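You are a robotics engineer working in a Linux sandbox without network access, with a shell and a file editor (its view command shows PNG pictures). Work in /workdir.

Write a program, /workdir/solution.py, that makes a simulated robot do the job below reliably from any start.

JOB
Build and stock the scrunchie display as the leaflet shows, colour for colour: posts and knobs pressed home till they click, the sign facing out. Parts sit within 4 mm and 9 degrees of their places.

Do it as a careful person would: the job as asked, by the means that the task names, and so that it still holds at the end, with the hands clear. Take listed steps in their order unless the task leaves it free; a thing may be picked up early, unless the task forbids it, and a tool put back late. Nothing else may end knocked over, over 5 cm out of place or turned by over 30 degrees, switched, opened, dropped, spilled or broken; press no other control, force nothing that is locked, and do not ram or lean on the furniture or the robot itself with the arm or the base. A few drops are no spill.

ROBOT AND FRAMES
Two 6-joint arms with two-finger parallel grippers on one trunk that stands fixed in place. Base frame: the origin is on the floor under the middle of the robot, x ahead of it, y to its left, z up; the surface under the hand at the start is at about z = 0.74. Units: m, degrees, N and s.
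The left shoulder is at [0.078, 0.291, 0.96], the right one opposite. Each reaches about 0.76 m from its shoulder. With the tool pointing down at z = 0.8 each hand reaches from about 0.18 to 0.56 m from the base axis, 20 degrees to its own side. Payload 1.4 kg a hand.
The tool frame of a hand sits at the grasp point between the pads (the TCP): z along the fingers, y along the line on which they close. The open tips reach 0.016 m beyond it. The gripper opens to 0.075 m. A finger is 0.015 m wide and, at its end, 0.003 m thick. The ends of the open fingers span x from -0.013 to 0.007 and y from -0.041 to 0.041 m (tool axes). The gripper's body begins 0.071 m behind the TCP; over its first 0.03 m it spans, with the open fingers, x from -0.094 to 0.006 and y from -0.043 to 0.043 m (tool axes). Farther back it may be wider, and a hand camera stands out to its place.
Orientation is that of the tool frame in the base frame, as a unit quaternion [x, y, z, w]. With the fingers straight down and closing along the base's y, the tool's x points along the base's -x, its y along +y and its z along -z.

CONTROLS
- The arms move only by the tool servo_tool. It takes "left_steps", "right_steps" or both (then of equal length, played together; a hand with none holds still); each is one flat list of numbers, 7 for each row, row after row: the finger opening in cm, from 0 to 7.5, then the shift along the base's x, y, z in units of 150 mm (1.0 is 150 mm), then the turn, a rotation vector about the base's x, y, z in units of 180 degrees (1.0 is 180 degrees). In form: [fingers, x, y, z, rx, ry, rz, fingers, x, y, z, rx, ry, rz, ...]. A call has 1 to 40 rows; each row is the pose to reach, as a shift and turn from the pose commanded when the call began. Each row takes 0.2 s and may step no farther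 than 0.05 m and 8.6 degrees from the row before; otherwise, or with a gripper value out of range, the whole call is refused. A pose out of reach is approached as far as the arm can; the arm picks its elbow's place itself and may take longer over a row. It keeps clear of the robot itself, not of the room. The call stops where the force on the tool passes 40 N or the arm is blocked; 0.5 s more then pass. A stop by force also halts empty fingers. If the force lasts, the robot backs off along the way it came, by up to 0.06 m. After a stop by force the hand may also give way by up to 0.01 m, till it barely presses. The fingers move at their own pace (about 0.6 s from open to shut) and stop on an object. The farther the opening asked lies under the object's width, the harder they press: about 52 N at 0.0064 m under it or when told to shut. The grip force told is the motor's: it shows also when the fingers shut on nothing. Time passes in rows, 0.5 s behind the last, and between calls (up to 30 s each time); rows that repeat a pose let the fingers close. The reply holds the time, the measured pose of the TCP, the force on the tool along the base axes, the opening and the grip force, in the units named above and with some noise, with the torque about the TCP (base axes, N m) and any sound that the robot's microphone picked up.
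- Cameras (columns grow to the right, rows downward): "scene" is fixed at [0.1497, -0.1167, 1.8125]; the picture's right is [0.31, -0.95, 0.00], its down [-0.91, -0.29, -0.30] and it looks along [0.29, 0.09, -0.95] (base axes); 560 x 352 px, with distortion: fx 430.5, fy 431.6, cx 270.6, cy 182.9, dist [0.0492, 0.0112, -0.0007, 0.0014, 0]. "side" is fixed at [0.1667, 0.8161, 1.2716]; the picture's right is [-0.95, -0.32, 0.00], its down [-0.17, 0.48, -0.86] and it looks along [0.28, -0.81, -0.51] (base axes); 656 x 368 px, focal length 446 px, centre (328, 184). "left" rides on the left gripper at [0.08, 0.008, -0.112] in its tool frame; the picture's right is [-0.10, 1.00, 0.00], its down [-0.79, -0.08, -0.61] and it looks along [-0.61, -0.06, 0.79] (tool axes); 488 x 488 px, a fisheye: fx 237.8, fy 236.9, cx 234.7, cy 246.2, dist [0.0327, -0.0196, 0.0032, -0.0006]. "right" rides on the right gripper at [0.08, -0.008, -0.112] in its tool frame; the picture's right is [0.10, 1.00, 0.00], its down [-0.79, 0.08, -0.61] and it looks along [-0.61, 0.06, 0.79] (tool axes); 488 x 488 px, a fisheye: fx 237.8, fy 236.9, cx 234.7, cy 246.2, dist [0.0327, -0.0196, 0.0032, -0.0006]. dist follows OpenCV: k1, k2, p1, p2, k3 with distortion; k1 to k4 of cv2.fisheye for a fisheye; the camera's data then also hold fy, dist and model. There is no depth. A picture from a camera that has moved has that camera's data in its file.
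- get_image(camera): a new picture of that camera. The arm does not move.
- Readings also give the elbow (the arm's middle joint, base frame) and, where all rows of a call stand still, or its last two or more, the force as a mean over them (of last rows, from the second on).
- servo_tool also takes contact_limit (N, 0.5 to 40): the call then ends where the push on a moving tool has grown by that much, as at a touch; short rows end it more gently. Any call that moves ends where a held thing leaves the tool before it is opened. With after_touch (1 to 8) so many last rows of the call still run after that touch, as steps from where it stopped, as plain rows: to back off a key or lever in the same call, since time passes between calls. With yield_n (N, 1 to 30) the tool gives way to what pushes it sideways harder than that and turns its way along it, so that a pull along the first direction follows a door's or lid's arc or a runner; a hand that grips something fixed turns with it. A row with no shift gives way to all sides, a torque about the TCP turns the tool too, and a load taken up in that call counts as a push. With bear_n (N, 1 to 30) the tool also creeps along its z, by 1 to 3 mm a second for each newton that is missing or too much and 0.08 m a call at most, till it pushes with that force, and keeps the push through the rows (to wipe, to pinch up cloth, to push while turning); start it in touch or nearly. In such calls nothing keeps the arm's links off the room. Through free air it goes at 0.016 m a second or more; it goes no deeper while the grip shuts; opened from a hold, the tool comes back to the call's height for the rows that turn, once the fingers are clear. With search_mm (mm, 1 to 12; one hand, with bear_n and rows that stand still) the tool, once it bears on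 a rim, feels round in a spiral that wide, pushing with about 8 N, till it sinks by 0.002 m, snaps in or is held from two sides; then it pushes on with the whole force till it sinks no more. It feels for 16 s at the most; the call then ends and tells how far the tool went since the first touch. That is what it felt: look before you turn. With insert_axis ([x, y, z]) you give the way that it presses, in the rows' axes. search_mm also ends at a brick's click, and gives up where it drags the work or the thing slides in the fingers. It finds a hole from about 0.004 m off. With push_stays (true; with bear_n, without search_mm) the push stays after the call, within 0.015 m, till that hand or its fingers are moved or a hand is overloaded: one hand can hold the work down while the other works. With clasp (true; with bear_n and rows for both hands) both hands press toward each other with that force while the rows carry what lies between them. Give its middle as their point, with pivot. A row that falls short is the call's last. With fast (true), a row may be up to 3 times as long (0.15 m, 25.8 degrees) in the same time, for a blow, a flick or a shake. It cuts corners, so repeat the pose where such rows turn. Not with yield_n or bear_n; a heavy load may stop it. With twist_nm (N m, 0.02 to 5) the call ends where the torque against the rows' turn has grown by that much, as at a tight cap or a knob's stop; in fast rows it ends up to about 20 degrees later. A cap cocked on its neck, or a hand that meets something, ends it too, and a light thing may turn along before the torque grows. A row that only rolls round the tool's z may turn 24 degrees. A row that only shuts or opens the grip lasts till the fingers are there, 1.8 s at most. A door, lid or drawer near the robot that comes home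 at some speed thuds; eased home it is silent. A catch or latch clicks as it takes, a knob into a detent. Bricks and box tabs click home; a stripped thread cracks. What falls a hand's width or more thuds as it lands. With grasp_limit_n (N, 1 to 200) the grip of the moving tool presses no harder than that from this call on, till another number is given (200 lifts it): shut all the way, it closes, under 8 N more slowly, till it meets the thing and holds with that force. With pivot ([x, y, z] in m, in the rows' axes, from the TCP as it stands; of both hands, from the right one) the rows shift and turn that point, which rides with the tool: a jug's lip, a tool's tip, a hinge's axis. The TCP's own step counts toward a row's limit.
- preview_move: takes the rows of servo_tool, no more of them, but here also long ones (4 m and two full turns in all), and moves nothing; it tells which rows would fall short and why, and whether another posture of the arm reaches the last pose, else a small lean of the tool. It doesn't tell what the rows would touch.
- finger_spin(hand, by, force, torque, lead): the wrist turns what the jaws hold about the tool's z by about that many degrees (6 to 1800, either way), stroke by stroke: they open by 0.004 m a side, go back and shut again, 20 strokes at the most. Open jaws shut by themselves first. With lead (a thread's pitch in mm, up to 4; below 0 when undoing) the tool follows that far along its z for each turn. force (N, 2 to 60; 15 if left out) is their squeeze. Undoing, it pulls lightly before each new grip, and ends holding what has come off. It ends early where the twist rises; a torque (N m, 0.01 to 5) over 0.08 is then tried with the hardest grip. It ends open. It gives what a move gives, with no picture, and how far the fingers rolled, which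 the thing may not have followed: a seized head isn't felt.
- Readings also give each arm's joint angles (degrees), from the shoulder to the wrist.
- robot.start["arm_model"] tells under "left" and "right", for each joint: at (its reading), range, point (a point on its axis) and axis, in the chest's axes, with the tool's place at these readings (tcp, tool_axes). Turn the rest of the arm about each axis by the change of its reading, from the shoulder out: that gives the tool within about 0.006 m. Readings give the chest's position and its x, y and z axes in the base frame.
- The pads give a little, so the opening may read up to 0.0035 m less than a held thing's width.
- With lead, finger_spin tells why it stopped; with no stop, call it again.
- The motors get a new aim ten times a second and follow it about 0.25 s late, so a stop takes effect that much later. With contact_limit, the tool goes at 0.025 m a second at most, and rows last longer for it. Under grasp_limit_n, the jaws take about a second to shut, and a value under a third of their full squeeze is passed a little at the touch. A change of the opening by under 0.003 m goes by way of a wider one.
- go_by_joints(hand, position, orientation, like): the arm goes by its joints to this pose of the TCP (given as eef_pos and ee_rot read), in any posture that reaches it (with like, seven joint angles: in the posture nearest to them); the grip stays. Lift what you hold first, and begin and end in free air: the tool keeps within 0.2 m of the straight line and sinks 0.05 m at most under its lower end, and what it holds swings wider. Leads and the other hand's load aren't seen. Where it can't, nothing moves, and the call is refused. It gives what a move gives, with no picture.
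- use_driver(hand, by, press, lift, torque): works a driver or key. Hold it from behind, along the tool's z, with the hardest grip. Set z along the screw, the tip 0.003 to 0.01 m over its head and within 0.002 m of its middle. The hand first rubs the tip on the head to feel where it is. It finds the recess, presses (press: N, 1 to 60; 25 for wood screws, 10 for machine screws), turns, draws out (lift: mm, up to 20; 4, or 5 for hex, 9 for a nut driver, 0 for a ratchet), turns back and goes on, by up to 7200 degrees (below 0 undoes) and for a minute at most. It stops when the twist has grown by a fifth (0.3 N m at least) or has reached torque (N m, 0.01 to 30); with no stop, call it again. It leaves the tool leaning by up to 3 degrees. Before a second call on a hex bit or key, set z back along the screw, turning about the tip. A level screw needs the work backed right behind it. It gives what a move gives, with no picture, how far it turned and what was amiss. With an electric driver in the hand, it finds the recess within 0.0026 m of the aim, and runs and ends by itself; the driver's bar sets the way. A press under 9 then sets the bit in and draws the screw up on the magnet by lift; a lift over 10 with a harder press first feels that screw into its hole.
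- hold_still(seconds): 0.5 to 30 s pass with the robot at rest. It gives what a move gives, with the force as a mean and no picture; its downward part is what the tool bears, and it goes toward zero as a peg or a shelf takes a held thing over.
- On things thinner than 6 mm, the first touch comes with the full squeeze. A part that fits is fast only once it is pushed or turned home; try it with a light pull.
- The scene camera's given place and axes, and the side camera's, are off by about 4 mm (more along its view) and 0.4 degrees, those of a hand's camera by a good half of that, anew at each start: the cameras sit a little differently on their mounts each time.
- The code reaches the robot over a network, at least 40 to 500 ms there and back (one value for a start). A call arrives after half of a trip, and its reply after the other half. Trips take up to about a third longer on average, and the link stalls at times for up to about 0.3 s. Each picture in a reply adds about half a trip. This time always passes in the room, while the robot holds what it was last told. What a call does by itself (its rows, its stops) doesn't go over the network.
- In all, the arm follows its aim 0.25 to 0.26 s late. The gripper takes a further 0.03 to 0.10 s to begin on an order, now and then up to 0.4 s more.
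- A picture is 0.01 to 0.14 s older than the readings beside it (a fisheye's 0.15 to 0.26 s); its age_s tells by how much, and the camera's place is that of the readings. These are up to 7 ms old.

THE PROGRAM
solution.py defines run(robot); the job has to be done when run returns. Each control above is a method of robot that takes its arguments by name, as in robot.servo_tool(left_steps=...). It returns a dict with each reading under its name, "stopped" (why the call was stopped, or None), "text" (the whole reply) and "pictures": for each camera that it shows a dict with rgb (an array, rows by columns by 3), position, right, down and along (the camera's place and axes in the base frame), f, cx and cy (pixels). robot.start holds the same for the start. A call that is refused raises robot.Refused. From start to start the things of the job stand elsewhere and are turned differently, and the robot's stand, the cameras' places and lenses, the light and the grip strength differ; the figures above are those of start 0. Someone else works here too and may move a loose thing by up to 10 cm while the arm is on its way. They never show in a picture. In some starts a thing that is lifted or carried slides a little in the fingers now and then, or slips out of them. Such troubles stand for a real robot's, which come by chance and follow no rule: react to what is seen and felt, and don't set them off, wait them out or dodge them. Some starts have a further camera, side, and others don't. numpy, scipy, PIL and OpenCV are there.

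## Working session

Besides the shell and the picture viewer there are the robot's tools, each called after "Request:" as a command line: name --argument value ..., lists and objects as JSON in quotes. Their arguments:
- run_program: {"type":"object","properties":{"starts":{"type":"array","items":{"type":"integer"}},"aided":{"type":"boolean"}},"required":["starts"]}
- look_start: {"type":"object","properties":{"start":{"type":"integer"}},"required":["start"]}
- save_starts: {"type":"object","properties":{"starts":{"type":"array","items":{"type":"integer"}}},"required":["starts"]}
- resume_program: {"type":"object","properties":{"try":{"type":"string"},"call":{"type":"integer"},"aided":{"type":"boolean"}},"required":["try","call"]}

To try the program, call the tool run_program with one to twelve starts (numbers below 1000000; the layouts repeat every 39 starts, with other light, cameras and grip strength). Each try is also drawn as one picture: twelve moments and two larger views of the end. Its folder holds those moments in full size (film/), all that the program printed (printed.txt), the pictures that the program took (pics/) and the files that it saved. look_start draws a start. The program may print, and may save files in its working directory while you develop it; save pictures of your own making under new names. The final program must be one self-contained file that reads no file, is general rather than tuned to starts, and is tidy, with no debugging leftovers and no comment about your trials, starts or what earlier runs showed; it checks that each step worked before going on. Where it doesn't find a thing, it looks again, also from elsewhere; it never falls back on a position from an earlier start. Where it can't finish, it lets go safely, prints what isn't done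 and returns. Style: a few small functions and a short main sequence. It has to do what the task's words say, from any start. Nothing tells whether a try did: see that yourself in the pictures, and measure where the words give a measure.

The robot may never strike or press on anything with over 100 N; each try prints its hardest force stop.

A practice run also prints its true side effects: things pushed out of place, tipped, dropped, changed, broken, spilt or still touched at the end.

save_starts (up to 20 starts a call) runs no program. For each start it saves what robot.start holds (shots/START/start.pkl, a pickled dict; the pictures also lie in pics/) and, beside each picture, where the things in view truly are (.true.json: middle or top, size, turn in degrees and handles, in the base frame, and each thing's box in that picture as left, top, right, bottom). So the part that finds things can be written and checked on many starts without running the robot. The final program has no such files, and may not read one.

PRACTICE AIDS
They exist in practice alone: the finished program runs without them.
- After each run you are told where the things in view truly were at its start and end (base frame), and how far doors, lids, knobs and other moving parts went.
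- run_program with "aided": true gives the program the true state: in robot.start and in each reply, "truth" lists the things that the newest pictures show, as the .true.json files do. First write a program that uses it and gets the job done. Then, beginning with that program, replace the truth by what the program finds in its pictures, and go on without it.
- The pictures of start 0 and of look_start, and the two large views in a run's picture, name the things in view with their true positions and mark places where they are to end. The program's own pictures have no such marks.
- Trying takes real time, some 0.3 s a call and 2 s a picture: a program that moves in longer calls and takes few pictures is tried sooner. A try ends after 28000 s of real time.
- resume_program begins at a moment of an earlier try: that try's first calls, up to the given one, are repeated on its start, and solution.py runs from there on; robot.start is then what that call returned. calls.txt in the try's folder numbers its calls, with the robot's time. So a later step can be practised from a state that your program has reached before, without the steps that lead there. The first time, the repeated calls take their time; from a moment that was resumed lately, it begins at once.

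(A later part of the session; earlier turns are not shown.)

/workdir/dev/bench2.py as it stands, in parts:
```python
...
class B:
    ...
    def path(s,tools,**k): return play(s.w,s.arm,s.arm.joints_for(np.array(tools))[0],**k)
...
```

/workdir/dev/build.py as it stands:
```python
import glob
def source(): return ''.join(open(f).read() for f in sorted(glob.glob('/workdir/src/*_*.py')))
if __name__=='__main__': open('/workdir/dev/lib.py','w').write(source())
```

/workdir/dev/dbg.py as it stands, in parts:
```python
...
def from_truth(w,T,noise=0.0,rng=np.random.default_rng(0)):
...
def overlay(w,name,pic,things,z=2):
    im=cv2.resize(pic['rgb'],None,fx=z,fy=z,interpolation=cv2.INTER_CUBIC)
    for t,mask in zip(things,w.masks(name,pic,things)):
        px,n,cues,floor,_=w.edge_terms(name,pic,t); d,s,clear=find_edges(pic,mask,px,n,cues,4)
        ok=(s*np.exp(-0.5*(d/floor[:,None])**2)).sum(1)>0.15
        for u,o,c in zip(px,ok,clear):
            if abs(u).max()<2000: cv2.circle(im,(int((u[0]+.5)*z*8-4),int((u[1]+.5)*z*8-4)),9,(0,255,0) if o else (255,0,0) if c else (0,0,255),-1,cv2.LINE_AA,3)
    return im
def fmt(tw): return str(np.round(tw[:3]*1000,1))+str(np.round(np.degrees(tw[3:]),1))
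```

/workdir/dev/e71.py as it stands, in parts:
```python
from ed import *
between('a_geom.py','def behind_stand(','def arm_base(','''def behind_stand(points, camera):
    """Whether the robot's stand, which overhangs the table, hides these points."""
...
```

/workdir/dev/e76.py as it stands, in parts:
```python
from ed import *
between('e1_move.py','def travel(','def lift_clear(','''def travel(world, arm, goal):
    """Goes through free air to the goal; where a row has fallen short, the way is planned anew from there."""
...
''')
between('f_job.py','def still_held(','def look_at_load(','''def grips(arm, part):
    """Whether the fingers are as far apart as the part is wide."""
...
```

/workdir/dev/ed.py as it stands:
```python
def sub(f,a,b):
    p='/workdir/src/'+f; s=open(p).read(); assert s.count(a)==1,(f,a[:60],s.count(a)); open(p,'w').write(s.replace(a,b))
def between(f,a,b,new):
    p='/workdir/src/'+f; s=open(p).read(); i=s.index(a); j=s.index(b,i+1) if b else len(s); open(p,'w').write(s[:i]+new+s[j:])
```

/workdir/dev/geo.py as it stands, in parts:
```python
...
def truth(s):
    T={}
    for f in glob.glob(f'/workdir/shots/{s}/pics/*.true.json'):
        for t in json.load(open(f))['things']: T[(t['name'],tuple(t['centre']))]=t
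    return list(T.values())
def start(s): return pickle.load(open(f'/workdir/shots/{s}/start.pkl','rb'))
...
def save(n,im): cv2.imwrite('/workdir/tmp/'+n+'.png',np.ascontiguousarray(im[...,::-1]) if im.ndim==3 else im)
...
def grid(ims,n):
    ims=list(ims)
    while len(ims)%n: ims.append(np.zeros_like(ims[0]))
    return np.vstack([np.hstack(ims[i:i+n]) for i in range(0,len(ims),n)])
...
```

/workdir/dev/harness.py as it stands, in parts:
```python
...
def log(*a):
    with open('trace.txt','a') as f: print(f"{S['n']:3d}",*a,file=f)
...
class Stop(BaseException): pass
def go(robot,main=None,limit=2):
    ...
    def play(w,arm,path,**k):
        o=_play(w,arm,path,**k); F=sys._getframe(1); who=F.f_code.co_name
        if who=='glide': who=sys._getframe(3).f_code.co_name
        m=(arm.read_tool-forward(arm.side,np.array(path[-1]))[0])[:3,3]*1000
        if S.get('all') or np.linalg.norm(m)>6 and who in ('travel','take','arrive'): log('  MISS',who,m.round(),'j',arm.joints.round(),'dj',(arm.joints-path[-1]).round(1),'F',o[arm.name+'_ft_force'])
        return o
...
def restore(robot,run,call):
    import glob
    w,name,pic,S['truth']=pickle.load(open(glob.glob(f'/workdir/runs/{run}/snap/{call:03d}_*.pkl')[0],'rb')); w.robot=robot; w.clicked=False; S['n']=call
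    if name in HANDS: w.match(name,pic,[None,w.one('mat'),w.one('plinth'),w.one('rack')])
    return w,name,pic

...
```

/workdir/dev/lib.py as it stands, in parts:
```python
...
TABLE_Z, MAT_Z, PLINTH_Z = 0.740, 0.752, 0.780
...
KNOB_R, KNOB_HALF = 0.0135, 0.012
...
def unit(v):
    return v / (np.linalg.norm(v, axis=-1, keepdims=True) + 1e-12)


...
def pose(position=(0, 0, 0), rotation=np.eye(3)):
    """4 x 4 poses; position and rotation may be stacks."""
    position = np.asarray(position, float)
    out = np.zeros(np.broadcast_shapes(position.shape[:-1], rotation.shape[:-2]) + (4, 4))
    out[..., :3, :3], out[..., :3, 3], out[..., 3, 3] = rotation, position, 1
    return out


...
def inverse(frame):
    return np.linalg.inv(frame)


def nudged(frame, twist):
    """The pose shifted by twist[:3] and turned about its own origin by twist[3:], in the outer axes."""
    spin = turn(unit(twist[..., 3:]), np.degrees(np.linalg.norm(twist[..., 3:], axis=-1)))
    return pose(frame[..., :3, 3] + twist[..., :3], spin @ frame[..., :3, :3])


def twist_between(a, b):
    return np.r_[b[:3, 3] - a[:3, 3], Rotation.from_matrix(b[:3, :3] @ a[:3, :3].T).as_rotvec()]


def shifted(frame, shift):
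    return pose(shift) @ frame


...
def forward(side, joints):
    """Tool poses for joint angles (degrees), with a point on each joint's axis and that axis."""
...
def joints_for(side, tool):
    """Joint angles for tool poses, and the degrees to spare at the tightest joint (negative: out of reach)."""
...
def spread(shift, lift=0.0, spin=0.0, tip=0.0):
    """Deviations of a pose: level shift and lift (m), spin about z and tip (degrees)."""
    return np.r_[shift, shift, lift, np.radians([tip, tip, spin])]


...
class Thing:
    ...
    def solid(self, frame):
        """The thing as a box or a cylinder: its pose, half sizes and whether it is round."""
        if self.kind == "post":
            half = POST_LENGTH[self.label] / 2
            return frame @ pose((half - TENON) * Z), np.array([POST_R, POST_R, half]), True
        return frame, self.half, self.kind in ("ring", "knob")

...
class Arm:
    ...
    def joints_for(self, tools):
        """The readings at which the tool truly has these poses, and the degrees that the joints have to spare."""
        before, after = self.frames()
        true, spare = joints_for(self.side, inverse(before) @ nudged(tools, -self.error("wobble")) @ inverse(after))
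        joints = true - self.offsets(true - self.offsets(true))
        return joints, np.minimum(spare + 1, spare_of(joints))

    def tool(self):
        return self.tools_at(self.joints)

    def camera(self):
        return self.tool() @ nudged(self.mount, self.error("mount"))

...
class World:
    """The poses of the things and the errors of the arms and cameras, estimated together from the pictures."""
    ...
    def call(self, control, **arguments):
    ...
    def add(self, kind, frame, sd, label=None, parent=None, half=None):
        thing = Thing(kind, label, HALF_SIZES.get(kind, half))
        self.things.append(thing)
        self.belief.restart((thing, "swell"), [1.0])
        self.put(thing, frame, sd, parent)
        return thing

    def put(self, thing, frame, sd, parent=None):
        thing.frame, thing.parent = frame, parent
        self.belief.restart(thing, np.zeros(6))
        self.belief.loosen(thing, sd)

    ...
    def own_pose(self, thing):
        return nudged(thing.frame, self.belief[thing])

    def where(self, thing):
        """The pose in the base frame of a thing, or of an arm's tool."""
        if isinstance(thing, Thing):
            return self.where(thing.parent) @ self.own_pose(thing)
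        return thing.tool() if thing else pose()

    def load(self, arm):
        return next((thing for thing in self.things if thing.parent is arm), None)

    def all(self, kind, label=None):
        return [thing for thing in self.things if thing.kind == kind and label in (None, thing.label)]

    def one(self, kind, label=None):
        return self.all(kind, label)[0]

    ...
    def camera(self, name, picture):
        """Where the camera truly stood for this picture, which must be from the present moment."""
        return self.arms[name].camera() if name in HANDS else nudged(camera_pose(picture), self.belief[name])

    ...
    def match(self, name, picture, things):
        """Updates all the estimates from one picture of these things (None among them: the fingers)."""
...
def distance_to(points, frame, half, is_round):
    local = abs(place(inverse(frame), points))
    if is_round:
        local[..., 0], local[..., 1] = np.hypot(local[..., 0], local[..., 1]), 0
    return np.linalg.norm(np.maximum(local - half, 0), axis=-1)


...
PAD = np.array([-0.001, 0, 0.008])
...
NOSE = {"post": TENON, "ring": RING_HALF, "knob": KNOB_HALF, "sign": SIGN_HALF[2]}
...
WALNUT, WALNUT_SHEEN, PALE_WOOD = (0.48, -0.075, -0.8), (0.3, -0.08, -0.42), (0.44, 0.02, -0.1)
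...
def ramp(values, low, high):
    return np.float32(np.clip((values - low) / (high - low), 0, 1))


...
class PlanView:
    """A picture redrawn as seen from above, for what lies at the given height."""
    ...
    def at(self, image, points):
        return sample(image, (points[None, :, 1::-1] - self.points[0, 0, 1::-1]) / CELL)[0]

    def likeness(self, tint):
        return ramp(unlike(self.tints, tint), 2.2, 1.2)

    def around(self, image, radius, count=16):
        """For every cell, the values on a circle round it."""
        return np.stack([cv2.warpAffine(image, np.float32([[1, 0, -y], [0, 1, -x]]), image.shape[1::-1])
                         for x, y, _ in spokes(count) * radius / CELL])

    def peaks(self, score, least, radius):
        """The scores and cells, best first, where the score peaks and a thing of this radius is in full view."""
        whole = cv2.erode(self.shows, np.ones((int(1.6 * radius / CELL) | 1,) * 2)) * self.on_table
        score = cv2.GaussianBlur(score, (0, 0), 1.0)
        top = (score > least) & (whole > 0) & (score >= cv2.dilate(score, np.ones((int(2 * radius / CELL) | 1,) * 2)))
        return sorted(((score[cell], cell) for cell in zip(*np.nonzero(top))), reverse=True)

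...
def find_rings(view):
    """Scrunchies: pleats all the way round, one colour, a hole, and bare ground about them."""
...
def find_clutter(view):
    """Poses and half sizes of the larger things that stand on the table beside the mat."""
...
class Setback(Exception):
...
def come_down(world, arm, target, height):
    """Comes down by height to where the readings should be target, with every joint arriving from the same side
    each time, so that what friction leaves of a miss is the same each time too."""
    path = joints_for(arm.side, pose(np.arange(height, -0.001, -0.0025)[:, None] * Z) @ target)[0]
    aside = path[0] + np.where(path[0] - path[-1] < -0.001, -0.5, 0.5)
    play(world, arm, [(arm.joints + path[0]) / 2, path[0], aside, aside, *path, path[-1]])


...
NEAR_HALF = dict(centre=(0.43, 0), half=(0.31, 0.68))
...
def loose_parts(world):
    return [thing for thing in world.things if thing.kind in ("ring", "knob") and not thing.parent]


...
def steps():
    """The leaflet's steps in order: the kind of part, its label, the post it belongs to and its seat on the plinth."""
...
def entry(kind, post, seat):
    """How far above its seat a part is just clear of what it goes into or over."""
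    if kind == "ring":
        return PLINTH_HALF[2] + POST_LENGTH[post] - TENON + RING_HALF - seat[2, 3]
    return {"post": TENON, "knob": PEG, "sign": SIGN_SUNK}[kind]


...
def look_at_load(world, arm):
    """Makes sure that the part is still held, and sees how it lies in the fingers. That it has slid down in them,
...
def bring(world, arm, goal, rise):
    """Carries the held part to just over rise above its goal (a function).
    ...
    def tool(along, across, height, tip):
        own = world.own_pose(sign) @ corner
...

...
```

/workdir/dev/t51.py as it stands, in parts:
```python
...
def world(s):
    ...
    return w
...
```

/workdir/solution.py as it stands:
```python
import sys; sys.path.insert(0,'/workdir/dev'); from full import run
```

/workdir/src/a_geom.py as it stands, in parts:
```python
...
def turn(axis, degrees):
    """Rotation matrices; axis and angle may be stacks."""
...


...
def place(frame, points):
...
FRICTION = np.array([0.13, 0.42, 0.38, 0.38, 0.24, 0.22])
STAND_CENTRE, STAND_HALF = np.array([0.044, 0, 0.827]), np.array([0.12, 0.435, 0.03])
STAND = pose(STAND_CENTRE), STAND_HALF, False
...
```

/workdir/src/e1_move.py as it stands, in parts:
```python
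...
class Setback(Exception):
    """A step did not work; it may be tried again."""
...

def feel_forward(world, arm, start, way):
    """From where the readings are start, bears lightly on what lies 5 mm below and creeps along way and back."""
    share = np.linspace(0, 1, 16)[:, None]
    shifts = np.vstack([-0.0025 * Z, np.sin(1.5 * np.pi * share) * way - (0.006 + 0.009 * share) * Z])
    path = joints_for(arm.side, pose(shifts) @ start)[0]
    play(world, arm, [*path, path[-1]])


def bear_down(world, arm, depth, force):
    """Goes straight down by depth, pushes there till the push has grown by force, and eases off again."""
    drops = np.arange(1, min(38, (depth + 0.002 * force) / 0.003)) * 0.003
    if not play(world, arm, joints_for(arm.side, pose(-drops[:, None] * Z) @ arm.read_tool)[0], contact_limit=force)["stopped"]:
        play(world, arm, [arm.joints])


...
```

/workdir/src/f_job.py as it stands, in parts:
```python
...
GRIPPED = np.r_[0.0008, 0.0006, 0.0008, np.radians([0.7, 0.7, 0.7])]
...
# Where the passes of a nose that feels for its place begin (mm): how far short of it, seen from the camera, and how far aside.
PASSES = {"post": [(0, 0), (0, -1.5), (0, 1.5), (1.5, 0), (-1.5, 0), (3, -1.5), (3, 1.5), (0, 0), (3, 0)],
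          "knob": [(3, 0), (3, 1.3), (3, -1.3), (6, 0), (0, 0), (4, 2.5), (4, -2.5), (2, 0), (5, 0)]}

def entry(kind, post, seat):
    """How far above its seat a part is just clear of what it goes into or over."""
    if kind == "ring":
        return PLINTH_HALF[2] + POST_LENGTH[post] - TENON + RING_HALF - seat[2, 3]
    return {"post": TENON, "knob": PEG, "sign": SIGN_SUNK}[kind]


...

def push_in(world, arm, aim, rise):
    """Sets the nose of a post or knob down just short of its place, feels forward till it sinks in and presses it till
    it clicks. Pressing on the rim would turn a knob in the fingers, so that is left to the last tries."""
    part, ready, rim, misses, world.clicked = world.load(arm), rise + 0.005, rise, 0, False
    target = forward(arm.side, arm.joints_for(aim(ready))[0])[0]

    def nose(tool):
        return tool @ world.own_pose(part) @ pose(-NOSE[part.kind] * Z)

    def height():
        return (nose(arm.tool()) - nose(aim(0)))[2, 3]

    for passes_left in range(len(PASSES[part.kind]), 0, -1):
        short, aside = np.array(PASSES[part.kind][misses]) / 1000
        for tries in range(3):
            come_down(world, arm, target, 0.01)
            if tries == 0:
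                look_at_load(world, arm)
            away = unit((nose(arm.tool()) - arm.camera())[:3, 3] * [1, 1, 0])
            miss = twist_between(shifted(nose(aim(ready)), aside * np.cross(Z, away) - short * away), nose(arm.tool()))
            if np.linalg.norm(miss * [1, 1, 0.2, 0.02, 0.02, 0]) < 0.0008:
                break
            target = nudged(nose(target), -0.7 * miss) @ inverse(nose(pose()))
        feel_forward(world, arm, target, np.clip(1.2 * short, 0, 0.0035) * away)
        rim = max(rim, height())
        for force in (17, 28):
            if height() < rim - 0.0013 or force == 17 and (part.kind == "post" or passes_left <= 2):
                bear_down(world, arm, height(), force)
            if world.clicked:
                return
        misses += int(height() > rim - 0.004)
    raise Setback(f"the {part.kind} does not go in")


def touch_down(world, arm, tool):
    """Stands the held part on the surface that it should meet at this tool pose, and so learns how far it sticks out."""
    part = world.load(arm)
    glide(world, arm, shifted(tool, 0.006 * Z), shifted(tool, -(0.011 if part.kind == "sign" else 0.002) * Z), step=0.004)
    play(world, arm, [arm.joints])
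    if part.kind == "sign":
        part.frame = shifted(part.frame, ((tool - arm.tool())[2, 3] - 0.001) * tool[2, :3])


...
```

```bash
cd /workdir/dev; cat > probe2.py <<'E'
import sys; sys.path.insert(0,'/workdir/dev')
import harness, lib
from harness import *
def setup(robot,run,call):
    w,name,pic=restore(robot,run,call); arm=w.arms[name]; part=w.load(arm)
    step=[s for s in lib.steps() if s[0]==part.kind and s[1]==part.label][0]
    goal=lambda: w.where(w.one('plinth'))@step[3]; rise=lib.entry(part.kind,step[2],step[3])
    aim,_=lib.bring(w,arm,goal,rise)
    return w,arm,part,aim,rise
def main(robot):
    w,arm,part,aim,rise=setup(robot,'041_start146',108)
    nose=lambda tool: tool@w.own_pose(part)@pose(-NOSE[part.kind]*Z)
    away=unit((nose(arm.tool())-arm.camera())[:3,3]*[1,1,0]); sw=np.cross(Z,away)
    target=forward(arm.side,arm.joints_for(shifted(aim(rise+0.005),0.02*away))[0])[0]
    D=[]; K=np.array([80,80,80,10,10,10.])
    for Fs in ([(0,0,2),(0,0,4),(0,0,6),(1.5,0,6),(-1.5,0,6),(0,1.5,6),(0,-1.5,6),(0,0,3),(0,0,0)],[(0,0,3),(1,0,3),(2,0,3),(0,0,3),(-1,0,3),(-2,0,3),(-2.5,0,3),(0,1,3),(0,2,3),(0,-1,3),(0,-2,3),(0,0,0)]):
        lib.come_down(w,arm,target,0.01)
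        q0=joints_for(arm.side,shifted(target,-0.005*Z))[0]; tool,pts,ax=forward(arm.side,q0); J=np.cross(ax,nose(tool)[:3,3]-pts); last=q0
        for f in Fs:
            q=q0+np.degrees(J@(f[0]*away+f[1]*sw-f[2]*Z)/K)
            o=lib.play(w,arm,[*np.linspace(last,q,6),q,q]); last=q; o=w.call('hold_still',seconds=0.5)
            d=1000*(nose(arm.tool())-nose(aim(rise)))[:3,3]; F=np.array(o[arm.name+'_ft_force'])
            log('P',f,np.array([d@away,d@sw,d[2]]).round(1),np.array([F@away,F@sw,F[2]]).round(1),(joints_for(arm.side,arm.command)[0]-arm.joints).round(1))
            D.append((arm.joints,joints_for(arm.side,arm.command)[0],F,o[arm.name+'_torque']))
    pickle.dump(D,open('D.pkl','wb'))
def run(robot): harness.go(robot,main,1)
E
echo "import sys; sys.path.insert(0,'/workdir/dev'); from probe2 import run" > ../solution.py
```

```text
(no output)
```

Request:
resume_program --try "041_start146" --call 108

```text
start 146: the program ran to its end; ended at 324 s after 47 calls; force stops 0; side effects: stand post medium is still touched; picture: runs/044_start146/film.png
truly, at the start (base frame, m): display plinth middle [0.497, 0.184, 0.766], turned 179.0 degrees; pink sample scrunchie middle [0.4, 0.399, 0.762], turned 86.0 degrees; green sample scrunchie middle [0.377, -0.093, 0.762], turned -180.0 degrees; green sample scrunchie middle [0.389, 0.027, 0.762], turned -151.0 degrees; cream sample scrunchie middle [0.596, 0.03, 0.762], turned 9.0 degrees; pink sample scrunchie middle [0.712, 0.379, 0.762], turned 29.0 degrees; gold sample scrunchie middle [0.482, -0.07, 0.762], turned 42.0 degrees; gold sample scrunchie middle [0.507, 0.397, 0.762], turned 143.0 degrees; green sample scrunchie middle [0.677, -0.229, 0.762], turned -34.0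 degrees; cream sample scrunchie middle [0.517, 0.488, 0.75], turned 39.0 degrees; name sign middle [0.667, -0.045, 0.778], turned -90.0 degrees; short post middle [0.667, 0.12, 0.79], turned -90.0 degrees; post knob middle [0.575, -0.227, 0.764], turned -33.0 degrees; tall post middle [0.667, 0.06, 0.81], turned -90.0 degrees; post knob middle [0.504, -0.174, 0.764], turned -157.0 degrees; medium post middle [0.667, 0.18, 0.8], turned -90.0 degrees
truly, at the end (base frame, m): display plinth middle [0.497, 0.184, 0.766], turned 179.0 degrees; pink sample scrunchie middle [0.4, 0.399, 0.762], turned 86.0 degrees; green sample scrunchie middle [0.377, -0.093, 0.762], turned -180.0 degrees; green sample scrunchie middle [0.389, 0.027, 0.762], turned -151.0 degrees; cream sample scrunchie middle [0.596, 0.03, 0.762], turned 9.0 degrees; pink sample scrunchie middle [0.712, 0.379, 0.762], turned 29.0 degrees; gold sample scrunchie middle [0.482, -0.07, 0.762], turned 42.0 degrees; gold sample scrunchie middle [0.507, 0.397, 0.762], turned 143.0 degrees; green sample scrunchie middle [0.677, -0.229, 0.762], turned -34.0 degrees; cream sample scrunchie middle [0.517, 0.488, 0.75], turned 39.0 degrees; name sign middle [0.667, -0.045, 0.778], turned -90.0 degrees; short post middle [0.577, 0.167, 0.798], turned -90.0 degrees; post knob middle [0.575, -0.227, 0.764], turned -33.0 degrees; tall post middle [0.497, 0.168, 0.818], turned -93.0 degrees; post knob middle [0.504, -0.174, 0.764], turned -157.0 degrees; medium post middle [0.44, 0.159, 0.827], turned -93.0 degrees
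calls 155 real 479
```

```bash
cd /workdir/dev; grep " P " ../runs/044_start146/trace.txt; cat > t85.py <<'E'
from dbg import *
D=pickle.load(open('../runs/044_start146/D.pkl','rb')); T=[];Q=[]
for q,c,F,M in D:
    tool,pts,ax=forward(1,q); T.append(np.cross(ax,tool[:3,3]-pts)@F+ax@np.array(M)); Q.append(np.radians(c-q))
T,Q=np.array(T),np.array(Q)
for k in range(6): p=np.polyfit(Q[:,k],-T[:,k],1); print(k,p.round(2),np.std(-T[:,k]-np.polyval(p,Q[:,k])).round(3),np.degrees(Q[:,k].std()).round(2))
E
python t85.py
```

```text
114 P (0, 0, 2) [20.4 -1.1  0.3] [-1.1 -0.8  4.4] [-0.2  1.   0.7  2.4 -0.1 -0.2]
116 P (0, 0, 4) [20.4 -0.8 -0.2] [-0.1 -1.2  5.8] [-0.1  1.5  1.1  4.2  0.5 -0.2]
118 P (0, 0, 6) [20.2 -2.1 -0.7] [-0.4 -0.2  7.3] [-0.1  1.9  1.6  5.8  0.5 -0.1]
120 P (1.5, 0, 6) [21.5 -1.8  0.3] [-0.6  0.9  3. ] [ 0.   0.9  0.7  2.6 -0.   0.1]
122 P (-1.5, 0, 6) [20.  -0.6 -1. ] [ 1.  -1.1  8.8] [-0.1  2.1  2.2  7.8  0.7 -0.1]
124 P (0, 1.5, 6) [20.4  0.9  0. ] [ 1.  -0.2  5.3] [-0.5  1.1  1.2  4.3  2.  -0.8]
126 P (0, -1.5, 6) [20.9 -3.4 -0.7] [-0.9  0.7  7.9] [ 0.3  1.9  1.9  5.8 -1.7  0.6]
128 P (0, 0, 3) [21.5 -0.9  0.8] [0.  0.7 1.4] [-0.2  0.3  0.7  2.   0.3 -0.2]
130 P (0, 0, 0) [23.1 -0.1  2.1] [ 0.6  0.2 -0.7] [-0.  -0.4 -0.1 -0.2  0.4  0.1]
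133 P (0, 0, 3) [19.9 -1.2  0.2] [-1.5 -0.5  5.1] [-0.1  1.3  1.1  2.8  0.   0. ]
135 P (1, 0, 3) [20.9 -2.   0.9] [-1.8  0.3  1.8] [-0.1  0.3  0.1  0.6 -0.1  0.1]
137 P (2, 0, 3) [23.6 -1.8  2.4] [-1.   1.3  0.7] [-0.   0.2 -0.1 -0.4  0.   0.2]
139 P (0, 0, 3) [22.9 -0.5  0.3] [ 0.6 -0.4  4.4] [-0.1  1.   1.   3.9  0.5 -0.2]
141 P (-1, 0, 3) [22.1 -0.4 -0. ] [-0.2  0.   4.7] [-0.1  1.1  1.3  5.1  0.7 -0.2]
143 P (-2, 0, 3) [21.2 -0.9 -0.4] [0.8 0.2 5.3] [-0.2  1.3  1.6  6.4  0.5 -0.3]
145 P (-2.5, 0, 3) [20.6 -0.3 -0.7] [ 0.3 -0.3  6.9] [-0.1  1.4  1.7  7.1  0.7 -0.2]
147 P (0, 1, 3) [21.7  1.5  0.8] [-0.1 -0.6  1.1] [-0.3  0.4  0.3  2.5  1.3 -0.6]
149 P (0, 2, 3) [21.3  3.2  0.2] [-0.1 -1.9  4.3] [-0.7  1.1  0.7  2.6  1.9 -0.9]
151 P (0, -1, 3) [21.7 -1.1  0.5] [0.4 0.1 5. ] [ 0.2  1.2  1.   3.6 -1.4  0.6]
153 P (0, -2, 3) [21.7 -3.   0.2] [0.5 0.8 3.4] [ 0.6  1.2  1.   3.8 -1.9  1.1]
155 P (0, 0, 0) [23.8  0.2  2.5] [-0.9 -1.1 -0.1] [ 0.  -0.4 -0.  -0.1  0.6  0. ]
0 [45.55  0.01] 0.248 0.25
1 [81.47  0.18] 0.267 0.67
2 [81.61 -0.07] 0.259 0.63
3 [10.33 -0.05] 0.118 2.31
4 [ 7.39 -0.01] 0.1 0.96
5 [ 6.13 -0.  ] 0.045 0.43
```

```bash
cd /workdir/dev; cat > probe3.py <<'E'
import sys; sys.path.insert(0,'/workdir/dev')
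import harness, lib
from harness import *
from probe2 import setup
K=np.array([80,80,80,10,10,10.])
def feel(w,arm,start,nose,away,creep,zig,n=20,f=4,end=7):
    share=np.linspace(0,1,n+1)[:,None]; sw=np.cross(Z,away)
    shifts=np.vstack([-0.003*Z,-0.006*Z,-0.006*Z,-0.006*Z,share*creep*away-0.006*Z,*[creep*away-0.006*Z]*4])
    pushes=np.vstack([0*Z,0*Z,-f/3*Z,-2*f/3*Z,zig*np.sin(share*n/4*np.pi)*sw-f*Z,-(f+end)/2*Z,-end*Z,-end*Z,-end*Z])
    path=joints_for(arm.side,pose(shifts)@start)[0]; tool,pts,ax=forward(arm.side,path[0])
    lib.play(w,arm,path+np.degrees(pushes@np.cross(ax,nose(tool)[:3,3]-pts).T/K))
def trials(w,arm,part,aim,rise,plan):
    nose=lambda tool: tool@w.own_pose(part)@pose(-NOSE[part.kind]*Z); ready=rise+0.005
    target=forward(arm.side,arm.joints_for(aim(ready))[0])[0]; last=np.zeros(3)
    for k,(name,side,far,short,creep,zig,n) in enumerate(plan):
        away=unit((nose(arm.tool())-arm.camera())[:3,3]*[1,1,0]); sw=np.cross(Z,away)
        want=((far-short)*away+side*sw)/1000; target=shifted(target,want-last); last=want
        if k: lib.play(w,arm,[arm.joints])
        for tries in range(3):
            lib.come_down(w,arm,target,0.01)
            if tries==0 and (k%6==0 or part.kind=='knob' and k%2==0): look_at_load(w,arm)
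            miss=twist_between(shifted(nose(aim(ready)),want),nose(arm.tool()))
            if np.linalg.norm(miss*[1,1,0.2,0.02,0.02,0])<0.0008: break
            target=nudged(nose(target),-0.7*miss)@inverse(nose(pose()))
        def state():
            d=1000*(nose(arm.tool())-nose(aim(rise)))[:3,3]; return f"side {d@sw:.1f} far {d@away:.1f} z {d[2]:.1f}"
        a=state(); feel(w,arm,target,nose,away,creep/1000,zig,n); log('PROBE',name,side,far,'|',a,'->',state(),f'sup {part.support:.2f}',w.clicked)
def main(robot):
    w,arm,part,aim,rise=setup(robot,'041_start146',108)
    plan=[('A',s,f,0,0,0,1) for s,f in ((0,0),(1.5,0),(-1.5,0),(0,1.5),(0,-1.5))]
    plan+=[('C',s,f,3,8,1.6,24) for s,f in ((0,0),(3,0),(-3,0),(0,3),(0,-3),(2,2),(-2,-2),(4.5,0),(-4.5,0))]
    plan+=[('B',s,f,3,8,0,10) for s,f in ((0,0),(2,0),(-2,0),(0,3),(0,-3))]
    trials(w,arm,part,aim,rise,plan)
def run(robot): harness.go(robot,main,1)
E
echo "import sys; sys.path.insert(0,'/workdir/dev'); from probe3 import run" > ../solution.py
```

```text
(no output)
```

Request:
resume_program --try "041_start146" --call 108

```text
start 146: the program ran to its end; ended at 461 s after 78 calls; force stops 0; side effects: stand post medium is still touched; picture: runs/045_start146/film.png
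truly, at the start (base frame, m): display plinth middle [0.497, 0.184, 0.766], turned 179.0 degrees; pink sample scrunchie middle [0.4, 0.399, 0.762], turned 86.0 degrees; green sample scrunchie middle [0.377, -0.093, 0.762], turned -180.0 degrees; green sample scrunchie middle [0.389, 0.027, 0.762], turned -151.0 degrees; cream sample scrunchie middle [0.596, 0.03, 0.762], turned 9.0 degrees; pink sample scrunchie middle [0.712, 0.379, 0.762], turned 29.0 degrees; gold sample scrunchie middle [0.482, -0.07, 0.762], turned 42.0 degrees; gold sample scrunchie middle [0.507, 0.397, 0.762], turned 143.0 degrees; green sample scrunchie middle [0.677, -0.229, 0.762], turned -34.0 degrees; cream sample scrunchie middle [0.517, 0.488, 0.75], turned 39.0 degrees; name sign middle [0.667, -0.045, 0.778], turned -90.0 degrees; short post middle [0.667, 0.12, 0.79], turned -90.0 degrees; post knob middle [0.575, -0.227, 0.764], turned -33.0 degrees; tall post middle [0.667, 0.06, 0.81], turned -90.0 degrees; post knob middle [0.504, -0.174, 0.764], turned -157.0 degrees; medium post middle [0.667, 0.18, 0.8], turned -90.0 degrees
truly, at the end (base frame, m): display plinth middle [0.497, 0.184, 0.766], turned 179.0 degrees; pink sample scrunchie middle [0.4, 0.399, 0.762], turned 86.0 degrees; green sample scrunchie middle [0.377, -0.093, 0.762], turned -180.0 degrees; green sample scrunchie middle [0.389, 0.027, 0.762], turned -151.0 degrees; cream sample scrunchie middle [0.596, 0.03, 0.762], turned 9.0 degrees; pink sample scrunchie middle [0.712, 0.379, 0.762], turned 29.0 degrees; gold sample scrunchie middle [0.482, -0.07, 0.762], turned 42.0 degrees; gold sample scrunchie middle [0.507, 0.397, 0.762], turned 143.0 degrees; green sample scrunchie middle [0.677, -0.229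, 0.762], turned -34.0 degrees; cream sample scrunchie middle [0.517, 0.488, 0.75], turned 39.0 degrees; name sign middle [0.667, -0.045, 0.778], turned -90.0 degrees; short post middle [0.577, 0.167, 0.798], turned -90.0 degrees; post knob middle [0.575, -0.227, 0.764], turned -33.0 degrees; tall post middle [0.497, 0.168, 0.818], turned -93.0 degrees; post knob middle [0.504, -0.174, 0.764], turned -157.0 degrees; medium post middle [0.417, 0.169, 0.819], turned -94.0 degrees
calls 186 real 506
```

```bash
cd /workdir; grep "PROBE" runs/$(ls runs | tail -1)/trace.txt
```

```text
116 PROBE A 0 0 | side -0.7 far -0.3 z 4.0 -> side -2.1 far -4.3 z -7.3 sup 0.82 False
121 PROBE A 1.5 0 | side 2.4 far -0.6 z 5.4 -> side 0.8 far -0.2 z -0.5 sup 0.82 False
124 PROBE A -1.5 0 | side -1.1 far 0.2 z 4.6 -> side -0.8 far -0.2 z -0.7 sup 0.82 False
127 PROBE A 0 1.5 | side 0.1 far 2.0 z 4.2 -> side -1.0 far 1.4 z -0.5 sup 0.82 False
130 PROBE A 0 -1.5 | side 0.4 far -1.3 z 4.4 -> side -0.7 far -4.6 z -5.9 sup 0.82 False
133 PROBE C 0 0 | side 0.2 far -2.6 z 4.4 -> side -0.7 far -4.4 z -10.7 sup 0.82 False
138 PROBE C 3 0 | side 2.8 far -2.4 z 6.2 -> side 2.9 far -0.4 z -0.2 sup 0.78 False
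141 PROBE C -3 0 | side -2.4 far -3.1 z 4.7 -> side -2.1 far -0.6 z -0.2 sup 0.78 False
144 PROBE C 0 3 | side 0.2 far -0.2 z 6.4 -> side 0.8 far 3.8 z -0.2 sup 0.78 False
148 PROBE C 0 -3 | side 0.3 far -6.1 z 4.6 -> side 1.2 far -2.4 z -0.3 sup 0.78 False
153 PROBE C 2 2 | side 1.5 far -1.5 z 3.9 -> side 2.3 far 2.8 z -0.5 sup 0.78 False
157 PROBE C -2 -2 | side -1.8 far -5.2 z 4.5 -> side -0.5 far -4.2 z -8.4 sup 0.78 False
162 PROBE C 4.5 0 | side 3.9 far -3.4 z 5.8 -> side 4.7 far -0.4 z -0.5 sup 0.80 False
166 PROBE C -4.5 0 | side -4.3 far -2.5 z 5.0 -> side -4.3 far 0.9 z -0.5 sup 0.80 False
171 PROBE B 0 0 | side -0.3 far -2.4 z 6.0 -> side -0.7 far -4.0 z -11.0 sup 0.80 False
174 PROBE B 2 0 | side 1.7 far -2.8 z 5.4 -> side 0.9 far -0.0 z -0.5 sup 0.80 False
178 PROBE B -2 0 | side -1.8 far -3.3 z 5.1 -> side -1.4 far -3.9 z -9.5 sup 0.80 False
181 PROBE B 0 3 | side -0.5 far -0.1 z 5.4 -> side -1.0 far 1.6 z -0.7 sup 0.80 False
186 PROBE B 0 -3 | side -0.3 far -6.3 z 4.9 -> side -1.1 far -4.6 z -6.8 sup 0.78 False
```

```bash
cd /workdir/dev; export OMP_NUM_THREADS=1 OPENBLAS_NUM_THREADS=1; cp -r ../src ../bak/src_041; python - <<'E'
from ed import *
sub('a_geom.py','''STAND_CENTRE, STAND_HALF =''','''STIFFNESS = np.radians([80, 80, 80, 10, 10, 10])
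STAND_CENTRE, STAND_HALF =''')
between('e1_move.py','def feel_forward','def bear_down','''def feel_forward(world, arm, start, nose, way):
    """From where the readings are start, sets the nose on what lies 5 mm below, bears on it lightly and rubs it along way.
    Each joint is given what it yields under that push, or else the soft wrist would let the nose run off."""
    along, down, push = (np.interp(range(23), [0, 1, 4, 18, 20], stages)[:, None] for stages in
                         ([0, 0, 0, 0.012, 0.012], [0.003, 0.006, 0.006, 0.006, 0.006], [0, 0, 4, 4, 7]))
    path = joints_for(arm.side, pose(along * way - down * Z) @ start)[0]
    tool, points, axes = forward(arm.side, path[0])
    play(world, arm, path - push * np.cross(axes, place(tool, nose) - points)[:, 2] / STIFFNESS)


''')
between('f_job.py','PASSES =','\n\n\ndef entry','''PASSES = [(4, 0), (4, -1.6), (4, 1.6), (6.5, 0), (1, 0), (5, -3), (5, 3), (3, -0.8), (3, 0.8)]''')
between('f_job.py','def push_in','def touch_down','''def push_in(world, arm, aim, rise):
    """Sets the nose of a post or knob down just short of its place, feels forward till it sinks in and presses it till
    it clicks. Pressing on the rim would turn the part in the fingers."""
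    part, ready, rim, misses, world.clicked = world.load(arm), rise + 0.005, rise, 0, False
    target = forward(arm.side, arm.joints_for(aim(ready))[0])[0]

    def nose(tool):
        return tool @ world.own_pose(part) @ pose(-NOSE[part.kind] * Z)

    def left_to_go():
        return (nose(arm.tool()) - nose(aim(0)))[:3, 3]

    for _ in PASSES:
        short, aside = np.array(PASSES[misses]) / 1000
        for tries in range(3):
            come_down(world, arm, target, 0.01)
            if tries == 0:
                look_at_load(world, arm)
            away = unit((nose(arm.tool()) - arm.camera())[:3, 3] * [1, 1, 0])
            miss = twist_between(shifted(nose(aim(ready)), aside * np.cross(Z, away) - short * away), nose(arm.tool()))
            if np.linalg.norm(miss * [1, 1, 0.2, 0.02, 0.02, 0]) < 0.0008:
                break
            target = nudged(nose(target), -0.7 * miss) @ inverse(nose(pose()))
        feel_forward(world, arm, target, nose(pose())[:3, 3], away)
        rim = max(rim, left_to_go()[2])
        for force in (17, 28):
            if left_to_go()[2] > rim - 0.0033 or np.linalg.norm(left_to_go()[:2]) > 0.008:
                misses += 1
                break
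            bear_down(world, arm, left_to_go()[2], force)
            if world.clicked:
                return
    raise Setback(f"the {part.kind} does not go in")


''')
E
python build.py; cat > t86.py <<'E'
from dbg import *
import copy
ims=[]
for r,c in (('041_start146',116),('041_start146',126),('041_start146',133),('041_start88',63),('041_start88',73),('041_start156',71),('041_start156',87)):
    w,name,pic,_=pickle.load(open(glob.glob(f'../runs/{r}/snap/{c:03d}_*.pkl')[0],'rb')); arm=w.arms[name]; part=w.load(arm)
    w.match(name,pic,[None,*map(w.one,('mat','plinth','rack'))]); own=w.own_pose(part); out=[]
    for a in range(-60,61,10):
        w.put(part,pose(PAD-[0.004,0,0.008],turn(Y,a))@pose([0.004,0,0.008]-PAD)@own,np.r_[0.003,0.0006,0.003,np.radians([0.7,5,0.7])],arm)
        w.match(name,pic,[part]); out.append((part.support,a,w.own_pose(part),part.in_view))
    print(r,c,[f"{o[1]}:{o[0]:.2f}" for o in out]); b=max(out,key=lambda o:o[0]); print('   ',fmt(twist_between(own,b[2])),b[3])
    w.put(part,b[2],GRIPPED,arm); ims.append(cv2.resize(overlay(w,name,pic,[part])[200:800,180:780],(300,300)))
geo.save('a',geo.grid(ims,7))
E
python t86.py
```

```text
041_start146 116 ['-60:0.23', '-50:0.31', '-40:0.28', '-30:0.34', '-20:0.43', '-10:0.55', '0:0.69', '10:0.71', '20:0.80', '30:0.72', '40:0.77', '50:0.73', '60:0.43']
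    [  8.5   0.  -13.8][-0.1 23.1  0.2] 0.6
041_start146 126 ['-60:0.30', '-50:0.15', '-40:0.07', '-30:0.11', '-20:0.11', '-10:0.17', '0:0.20', '10:0.23', '20:0.22', '30:0.20', '40:0.19', '50:0.24', '60:0.20']
    [-40.6   0.   11.6][  0.1 -62.8  -0. ] 0.2777777777777778
041_start146 133 ['-60:0.30', '-50:0.08', '-40:0.08', '-30:0.10', '-20:0.12', '-10:0.18', '0:0.20', '10:0.26', '20:0.24', '30:0.26', '40:0.24', '50:0.22', '60:0.18']
    [-41.7   0.2  10.7][  0.1 -61.9  -0. ] 0.2361111111111111
041_start88 63 ['-60:0.28', '-50:0.51', '-40:0.56', '-30:0.21', '-20:0.14', '-10:0.19', '0:0.19', '10:0.13', '20:0.22', '30:0.22', '40:0.21', '50:0.34', '60:0.40']
    [-28.4   0.1  11.9][ -0.3 -49.1   0.1] 0.48333333333333334
041_start88 73 ['-60:0.50', '-50:0.57', '-40:0.19', '-30:0.17', '-20:0.13', '-10:0.13', '0:0.18', '10:0.28', '20:0.27', '30:0.23', '40:0.21', '50:0.25', '60:0.28']
    [-42.1  -0.   10.1][ -0.6 -57.6   0.1] 0.4
041_start156 71 ['-60:0.53', '-50:0.63', '-40:0.43', '-30:0.39', '-20:0.48', '-10:0.45', '0:0.57', '10:0.55', '20:0.40', '30:0.29', '40:0.31', '50:0.24', '60:0.26']
    [-28.1  -2.1  -5.6][ -0.6 -46.3   0.1] 0.3492063492063492
041_start156 87 ['-60:0.52', '-50:0.35', '-40:0.49', '-30:0.37', '-20:0.50', '-10:0.48', '0:0.46', '10:0.51', '20:0.30', '30:0.30', '40:0.28', '50:0.28', '60:0.28']
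    [-28.7  -1.   -4.8][  0.8 -62.3   0.2] 0.4444444444444444
```

View /workdir/tmp/a.png

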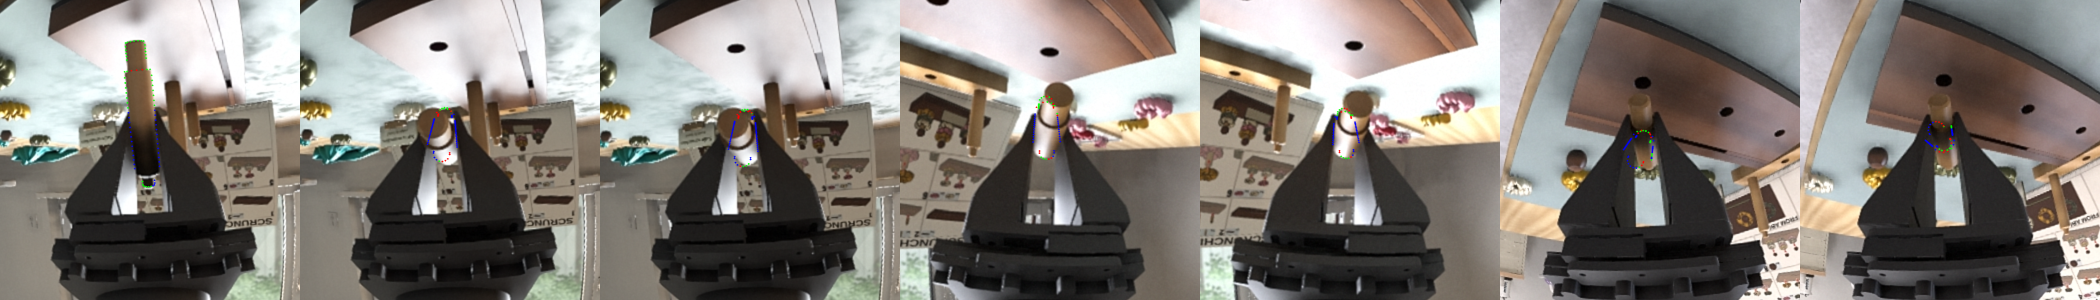

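```bash
cd /workdir/dev; export OMP_NUM_THREADS=1 OPENBLAS_NUM_THREADS=1; cat > t87.py <<'E'
from dbg import *
from multiprocessing import Pool
import os
def knobs_b(view,mode):
    soft = cv2.GaussianBlur(view.tints, (0, 0), 1.0)
    inside = view.around(soft, 0.007).mean(0)
    outside = view.around(soft, 0.02)
    rim = np.sort(outside[..., 2] - inside[..., 2] + abs(outside[..., 0] - inside[..., 0]), 0)[1:6].mean(0)
    wood=np.maximum(view.likeness(WALNUT),ramp(view.tints[...,2],-0.9,-1.3)*ramp(view.tints[...,1],0.05,-0.03))
    if mode: wood=np.maximum(wood,view.likeness(WALNUT_SHEEN))
    score = ramp(rim, 0.1, 0.7) * view.around(wood, 0.0095).mean(0)
    score *= ramp(view.around(view.bare, 0.022).mean(0), 0.3, 0.7)
    return [(sure, view.points[cell], "knob", None) for sure, cell in view.peaks(score, 0.1, KNOB_R)]
def job(s):
    class F: start=geo.start(s)
    w=World(F); T=geo.truth(s)
    try: from_truth(w,T)
    except IndexError: return []
    pic=F.start['pictures']['scene']; w.match('scene',pic,[w.one('mat'),w.one('plinth')])
    for fr,h in find_clutter(PlanView(w,'scene',pic,0.75)): w.add('clutter',fr,spread(0),half=h)
    v=PlanView(w,'scene',pic,MAT_Z+0.009,**NEAR_HALF); T=[(t.kind,t.label,w.where(t)[:3,3]) for t in loose_parts(w)]
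    taken=[(*t.solid(w.where(t)),0.01) for t in w.things if t.kind in ("rack","holder","clutter","plinth",'sign')]
    free=lambda p:all(distance_to(p,*s)>g for *s,g in taken); out=[]; tag=str(s)
    def cls(p):
        c=[(np.linalg.norm((p-t[2])[:2]),t[0],t[1]) for t in T]; d,k,l=min(c); return (k,l) if d<0.03 else ('none',None)
    vis=lambda t,n:v.at(cv2.erode(v.shows,np.ones((n,n)))*v.on_table,t[2][None])[0]>0.99
    for mode in (0,1):
        K=[k for k in knobs_b(v,mode) if free(k[1])]; third=True
        for sc,p,_,_ in K:
            c=cls(p)[0]
            if c=='none' and third and sc>0.3: c,third='knob',False
            out.append((mode,c,float(sc),tag))
        out+=[(mode,'knob',0.,tag) for t in T if t[0]=='knob' and vis(t,13) and not any(np.linalg.norm((k[1]-t[2])[:2])<0.03 for k in K)]
    R=[r for r in find_rings(v) if free(r[1])]
    for sc,p,_,l in R:
        c,tl=cls(p); out.append((9,'wrong' if c=='ring' and tl!=l else c,float(sc),tag+l))
    out+=[(9,'ring',0.,tag+t[1]) for t in T if t[0]=='ring' and vis(t,27) and not any(np.linalg.norm((k[1]-t[2])[:2])<0.03 for k in R)]
    return out
with Pool(2) as p: O=sum(p.map(job,[s for s in map(int,os.listdir('../shots')) if s>150]),[])
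for mode in (0,1,9):
    for c in ('knob','ring','none','wrong'):
        good=c==('ring' if mode==9 else 'knob')
        x=sorted([o for o in O if o[0]==mode and o[1]==c],key=lambda o:o[2],reverse=not good)
        print(mode,c,len(x),' '.join(f"{o[2]:.2f}@{o[3]}" for o in x[:12]))
E
python t87.py
```

```text
0 knob 98 0.47@1010 0.48@1035 0.51@1007 0.51@1030 0.52@1020 0.54@1023 0.55@156 0.56@1029 0.56@1008 0.59@1026 0.60@1030 0.61@1033
0 ring 17 0.46@1017 0.45@1006 0.37@1004 0.32@1026 0.31@1001 0.30@1037 0.30@1024 0.29@1038 0.20@1011 0.19@1010 0.17@1031 0.17@1021
0 none 18 0.29@1036 0.24@1031 0.22@1024 0.22@1037 0.18@1028 0.18@1021 0.16@1018 0.15@1024 0.14@1016 0.13@1025 0.12@1024 0.12@1001
0 wrong 0 
1 knob 98 0.47@1010 0.51@1035 0.59@1007 0.59@1026 0.60@1023 0.61@1033 0.64@1003 0.64@1008 0.65@1029 0.68@1020 0.71@156 0.72@1036
1 ring 36 0.62@1017 0.56@1037 0.54@1004 0.51@1001 0.50@1006 0.50@1024 0.49@1026 0.45@1038 0.45@1001 0.42@1021 0.41@1010 0.38@1031
1 none 37 0.31@1036 0.25@1031 0.23@1037 0.23@1024 0.22@1030 0.22@1017 0.20@1028 0.18@1016 0.18@1021 0.18@1021 0.18@1024 0.17@1001
1 wrong 0 
9 knob 9 0.27@1035cream 0.24@1006cream 0.24@1030cream 0.24@156cream 0.21@1011cream 0.21@1017cream 0.21@1005cream 0.21@1021cream 0.20@1031cream
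9 ring 267 0.00@1002green 0.23@1002cream 0.26@1037green 0.30@1019pink 0.31@1028cream 0.32@1028gold 0.34@1035cream 0.34@1014cream 0.34@1008cream 0.35@1002pink 0.37@1023cream 0.38@1012cream
9 none 6 0.34@1010cream 0.22@1016cream 0.21@1013cream 0.21@1017cream 0.20@1018cream 0.20@1031cream
9 wrong 0 
```

```bash
cd /workdir; ls; ls src dev; cat solution.py; wc -l dev/lib.py; cat dev/full.py
```

```text
bak
dev
pics
runs
shots
solution.py
src
start0
tmp
dev:
__pycache__
basic.py
bench.py
bench2.py
build.py
crop.py
crop2.py
dbg.py
e70.py
e71.py
e72.py
e73.py
e74.py
e75.py
e76.py
ed.py
edge0.py
ends.py
full.py
geo.py
harness.py
kin.py
leaf.py
lib.py
ov.py
pics.py
probe.py
probe2.py
probe3.py
replay.py
signfake.py
signonly.py
sync1.py
sync2.py
t1.py
t10.py
t11.py
t12.py
t13.py
t14.py
t2.py
t20.py
t21.py
t22.py
t23.py
t24.py
t25.py
t26.py
t27.py
t28.py
t29.py
t3.py
t30.py
t31.py
t32.py
t4.py
t40.py
t41.py
t42.py
t43.py
t44.py
t45.py
t46.py
t47.py
t48.py
t49.py
t5.py
t50.py
t51.py
t52.py
t53.py
t54.py
t55.py
t56.py
t57.py
t58.py
t59.py
t6.py
t60.py
t61.py
t62.py
t63.py
t64.py
t65.py
t66.py
t67.py
t68.py
t69.py
t7.py
t70.py
t71.py
t72.py
t73.py
t74.py
t75.py
t76.py
t77.py
t8.py
t80.py
t81.py
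t82.py
t83.py
t84.py
t85.py
t86.py
t87.py
t9.py
tr.sh

src:
a_geom.py
b_vision.py
c_world.py
d1_plan.py
d2_find.py
e1_move.py
e2_watch.py
f_job.py
import sys; sys.path.insert(0,'/workdir/dev'); from probe3 import run
1712 dev/lib.py
import sys; sys.path.insert(0,'/workdir/dev')
import harness
def run(robot): harness.go(robot,None,5)
```

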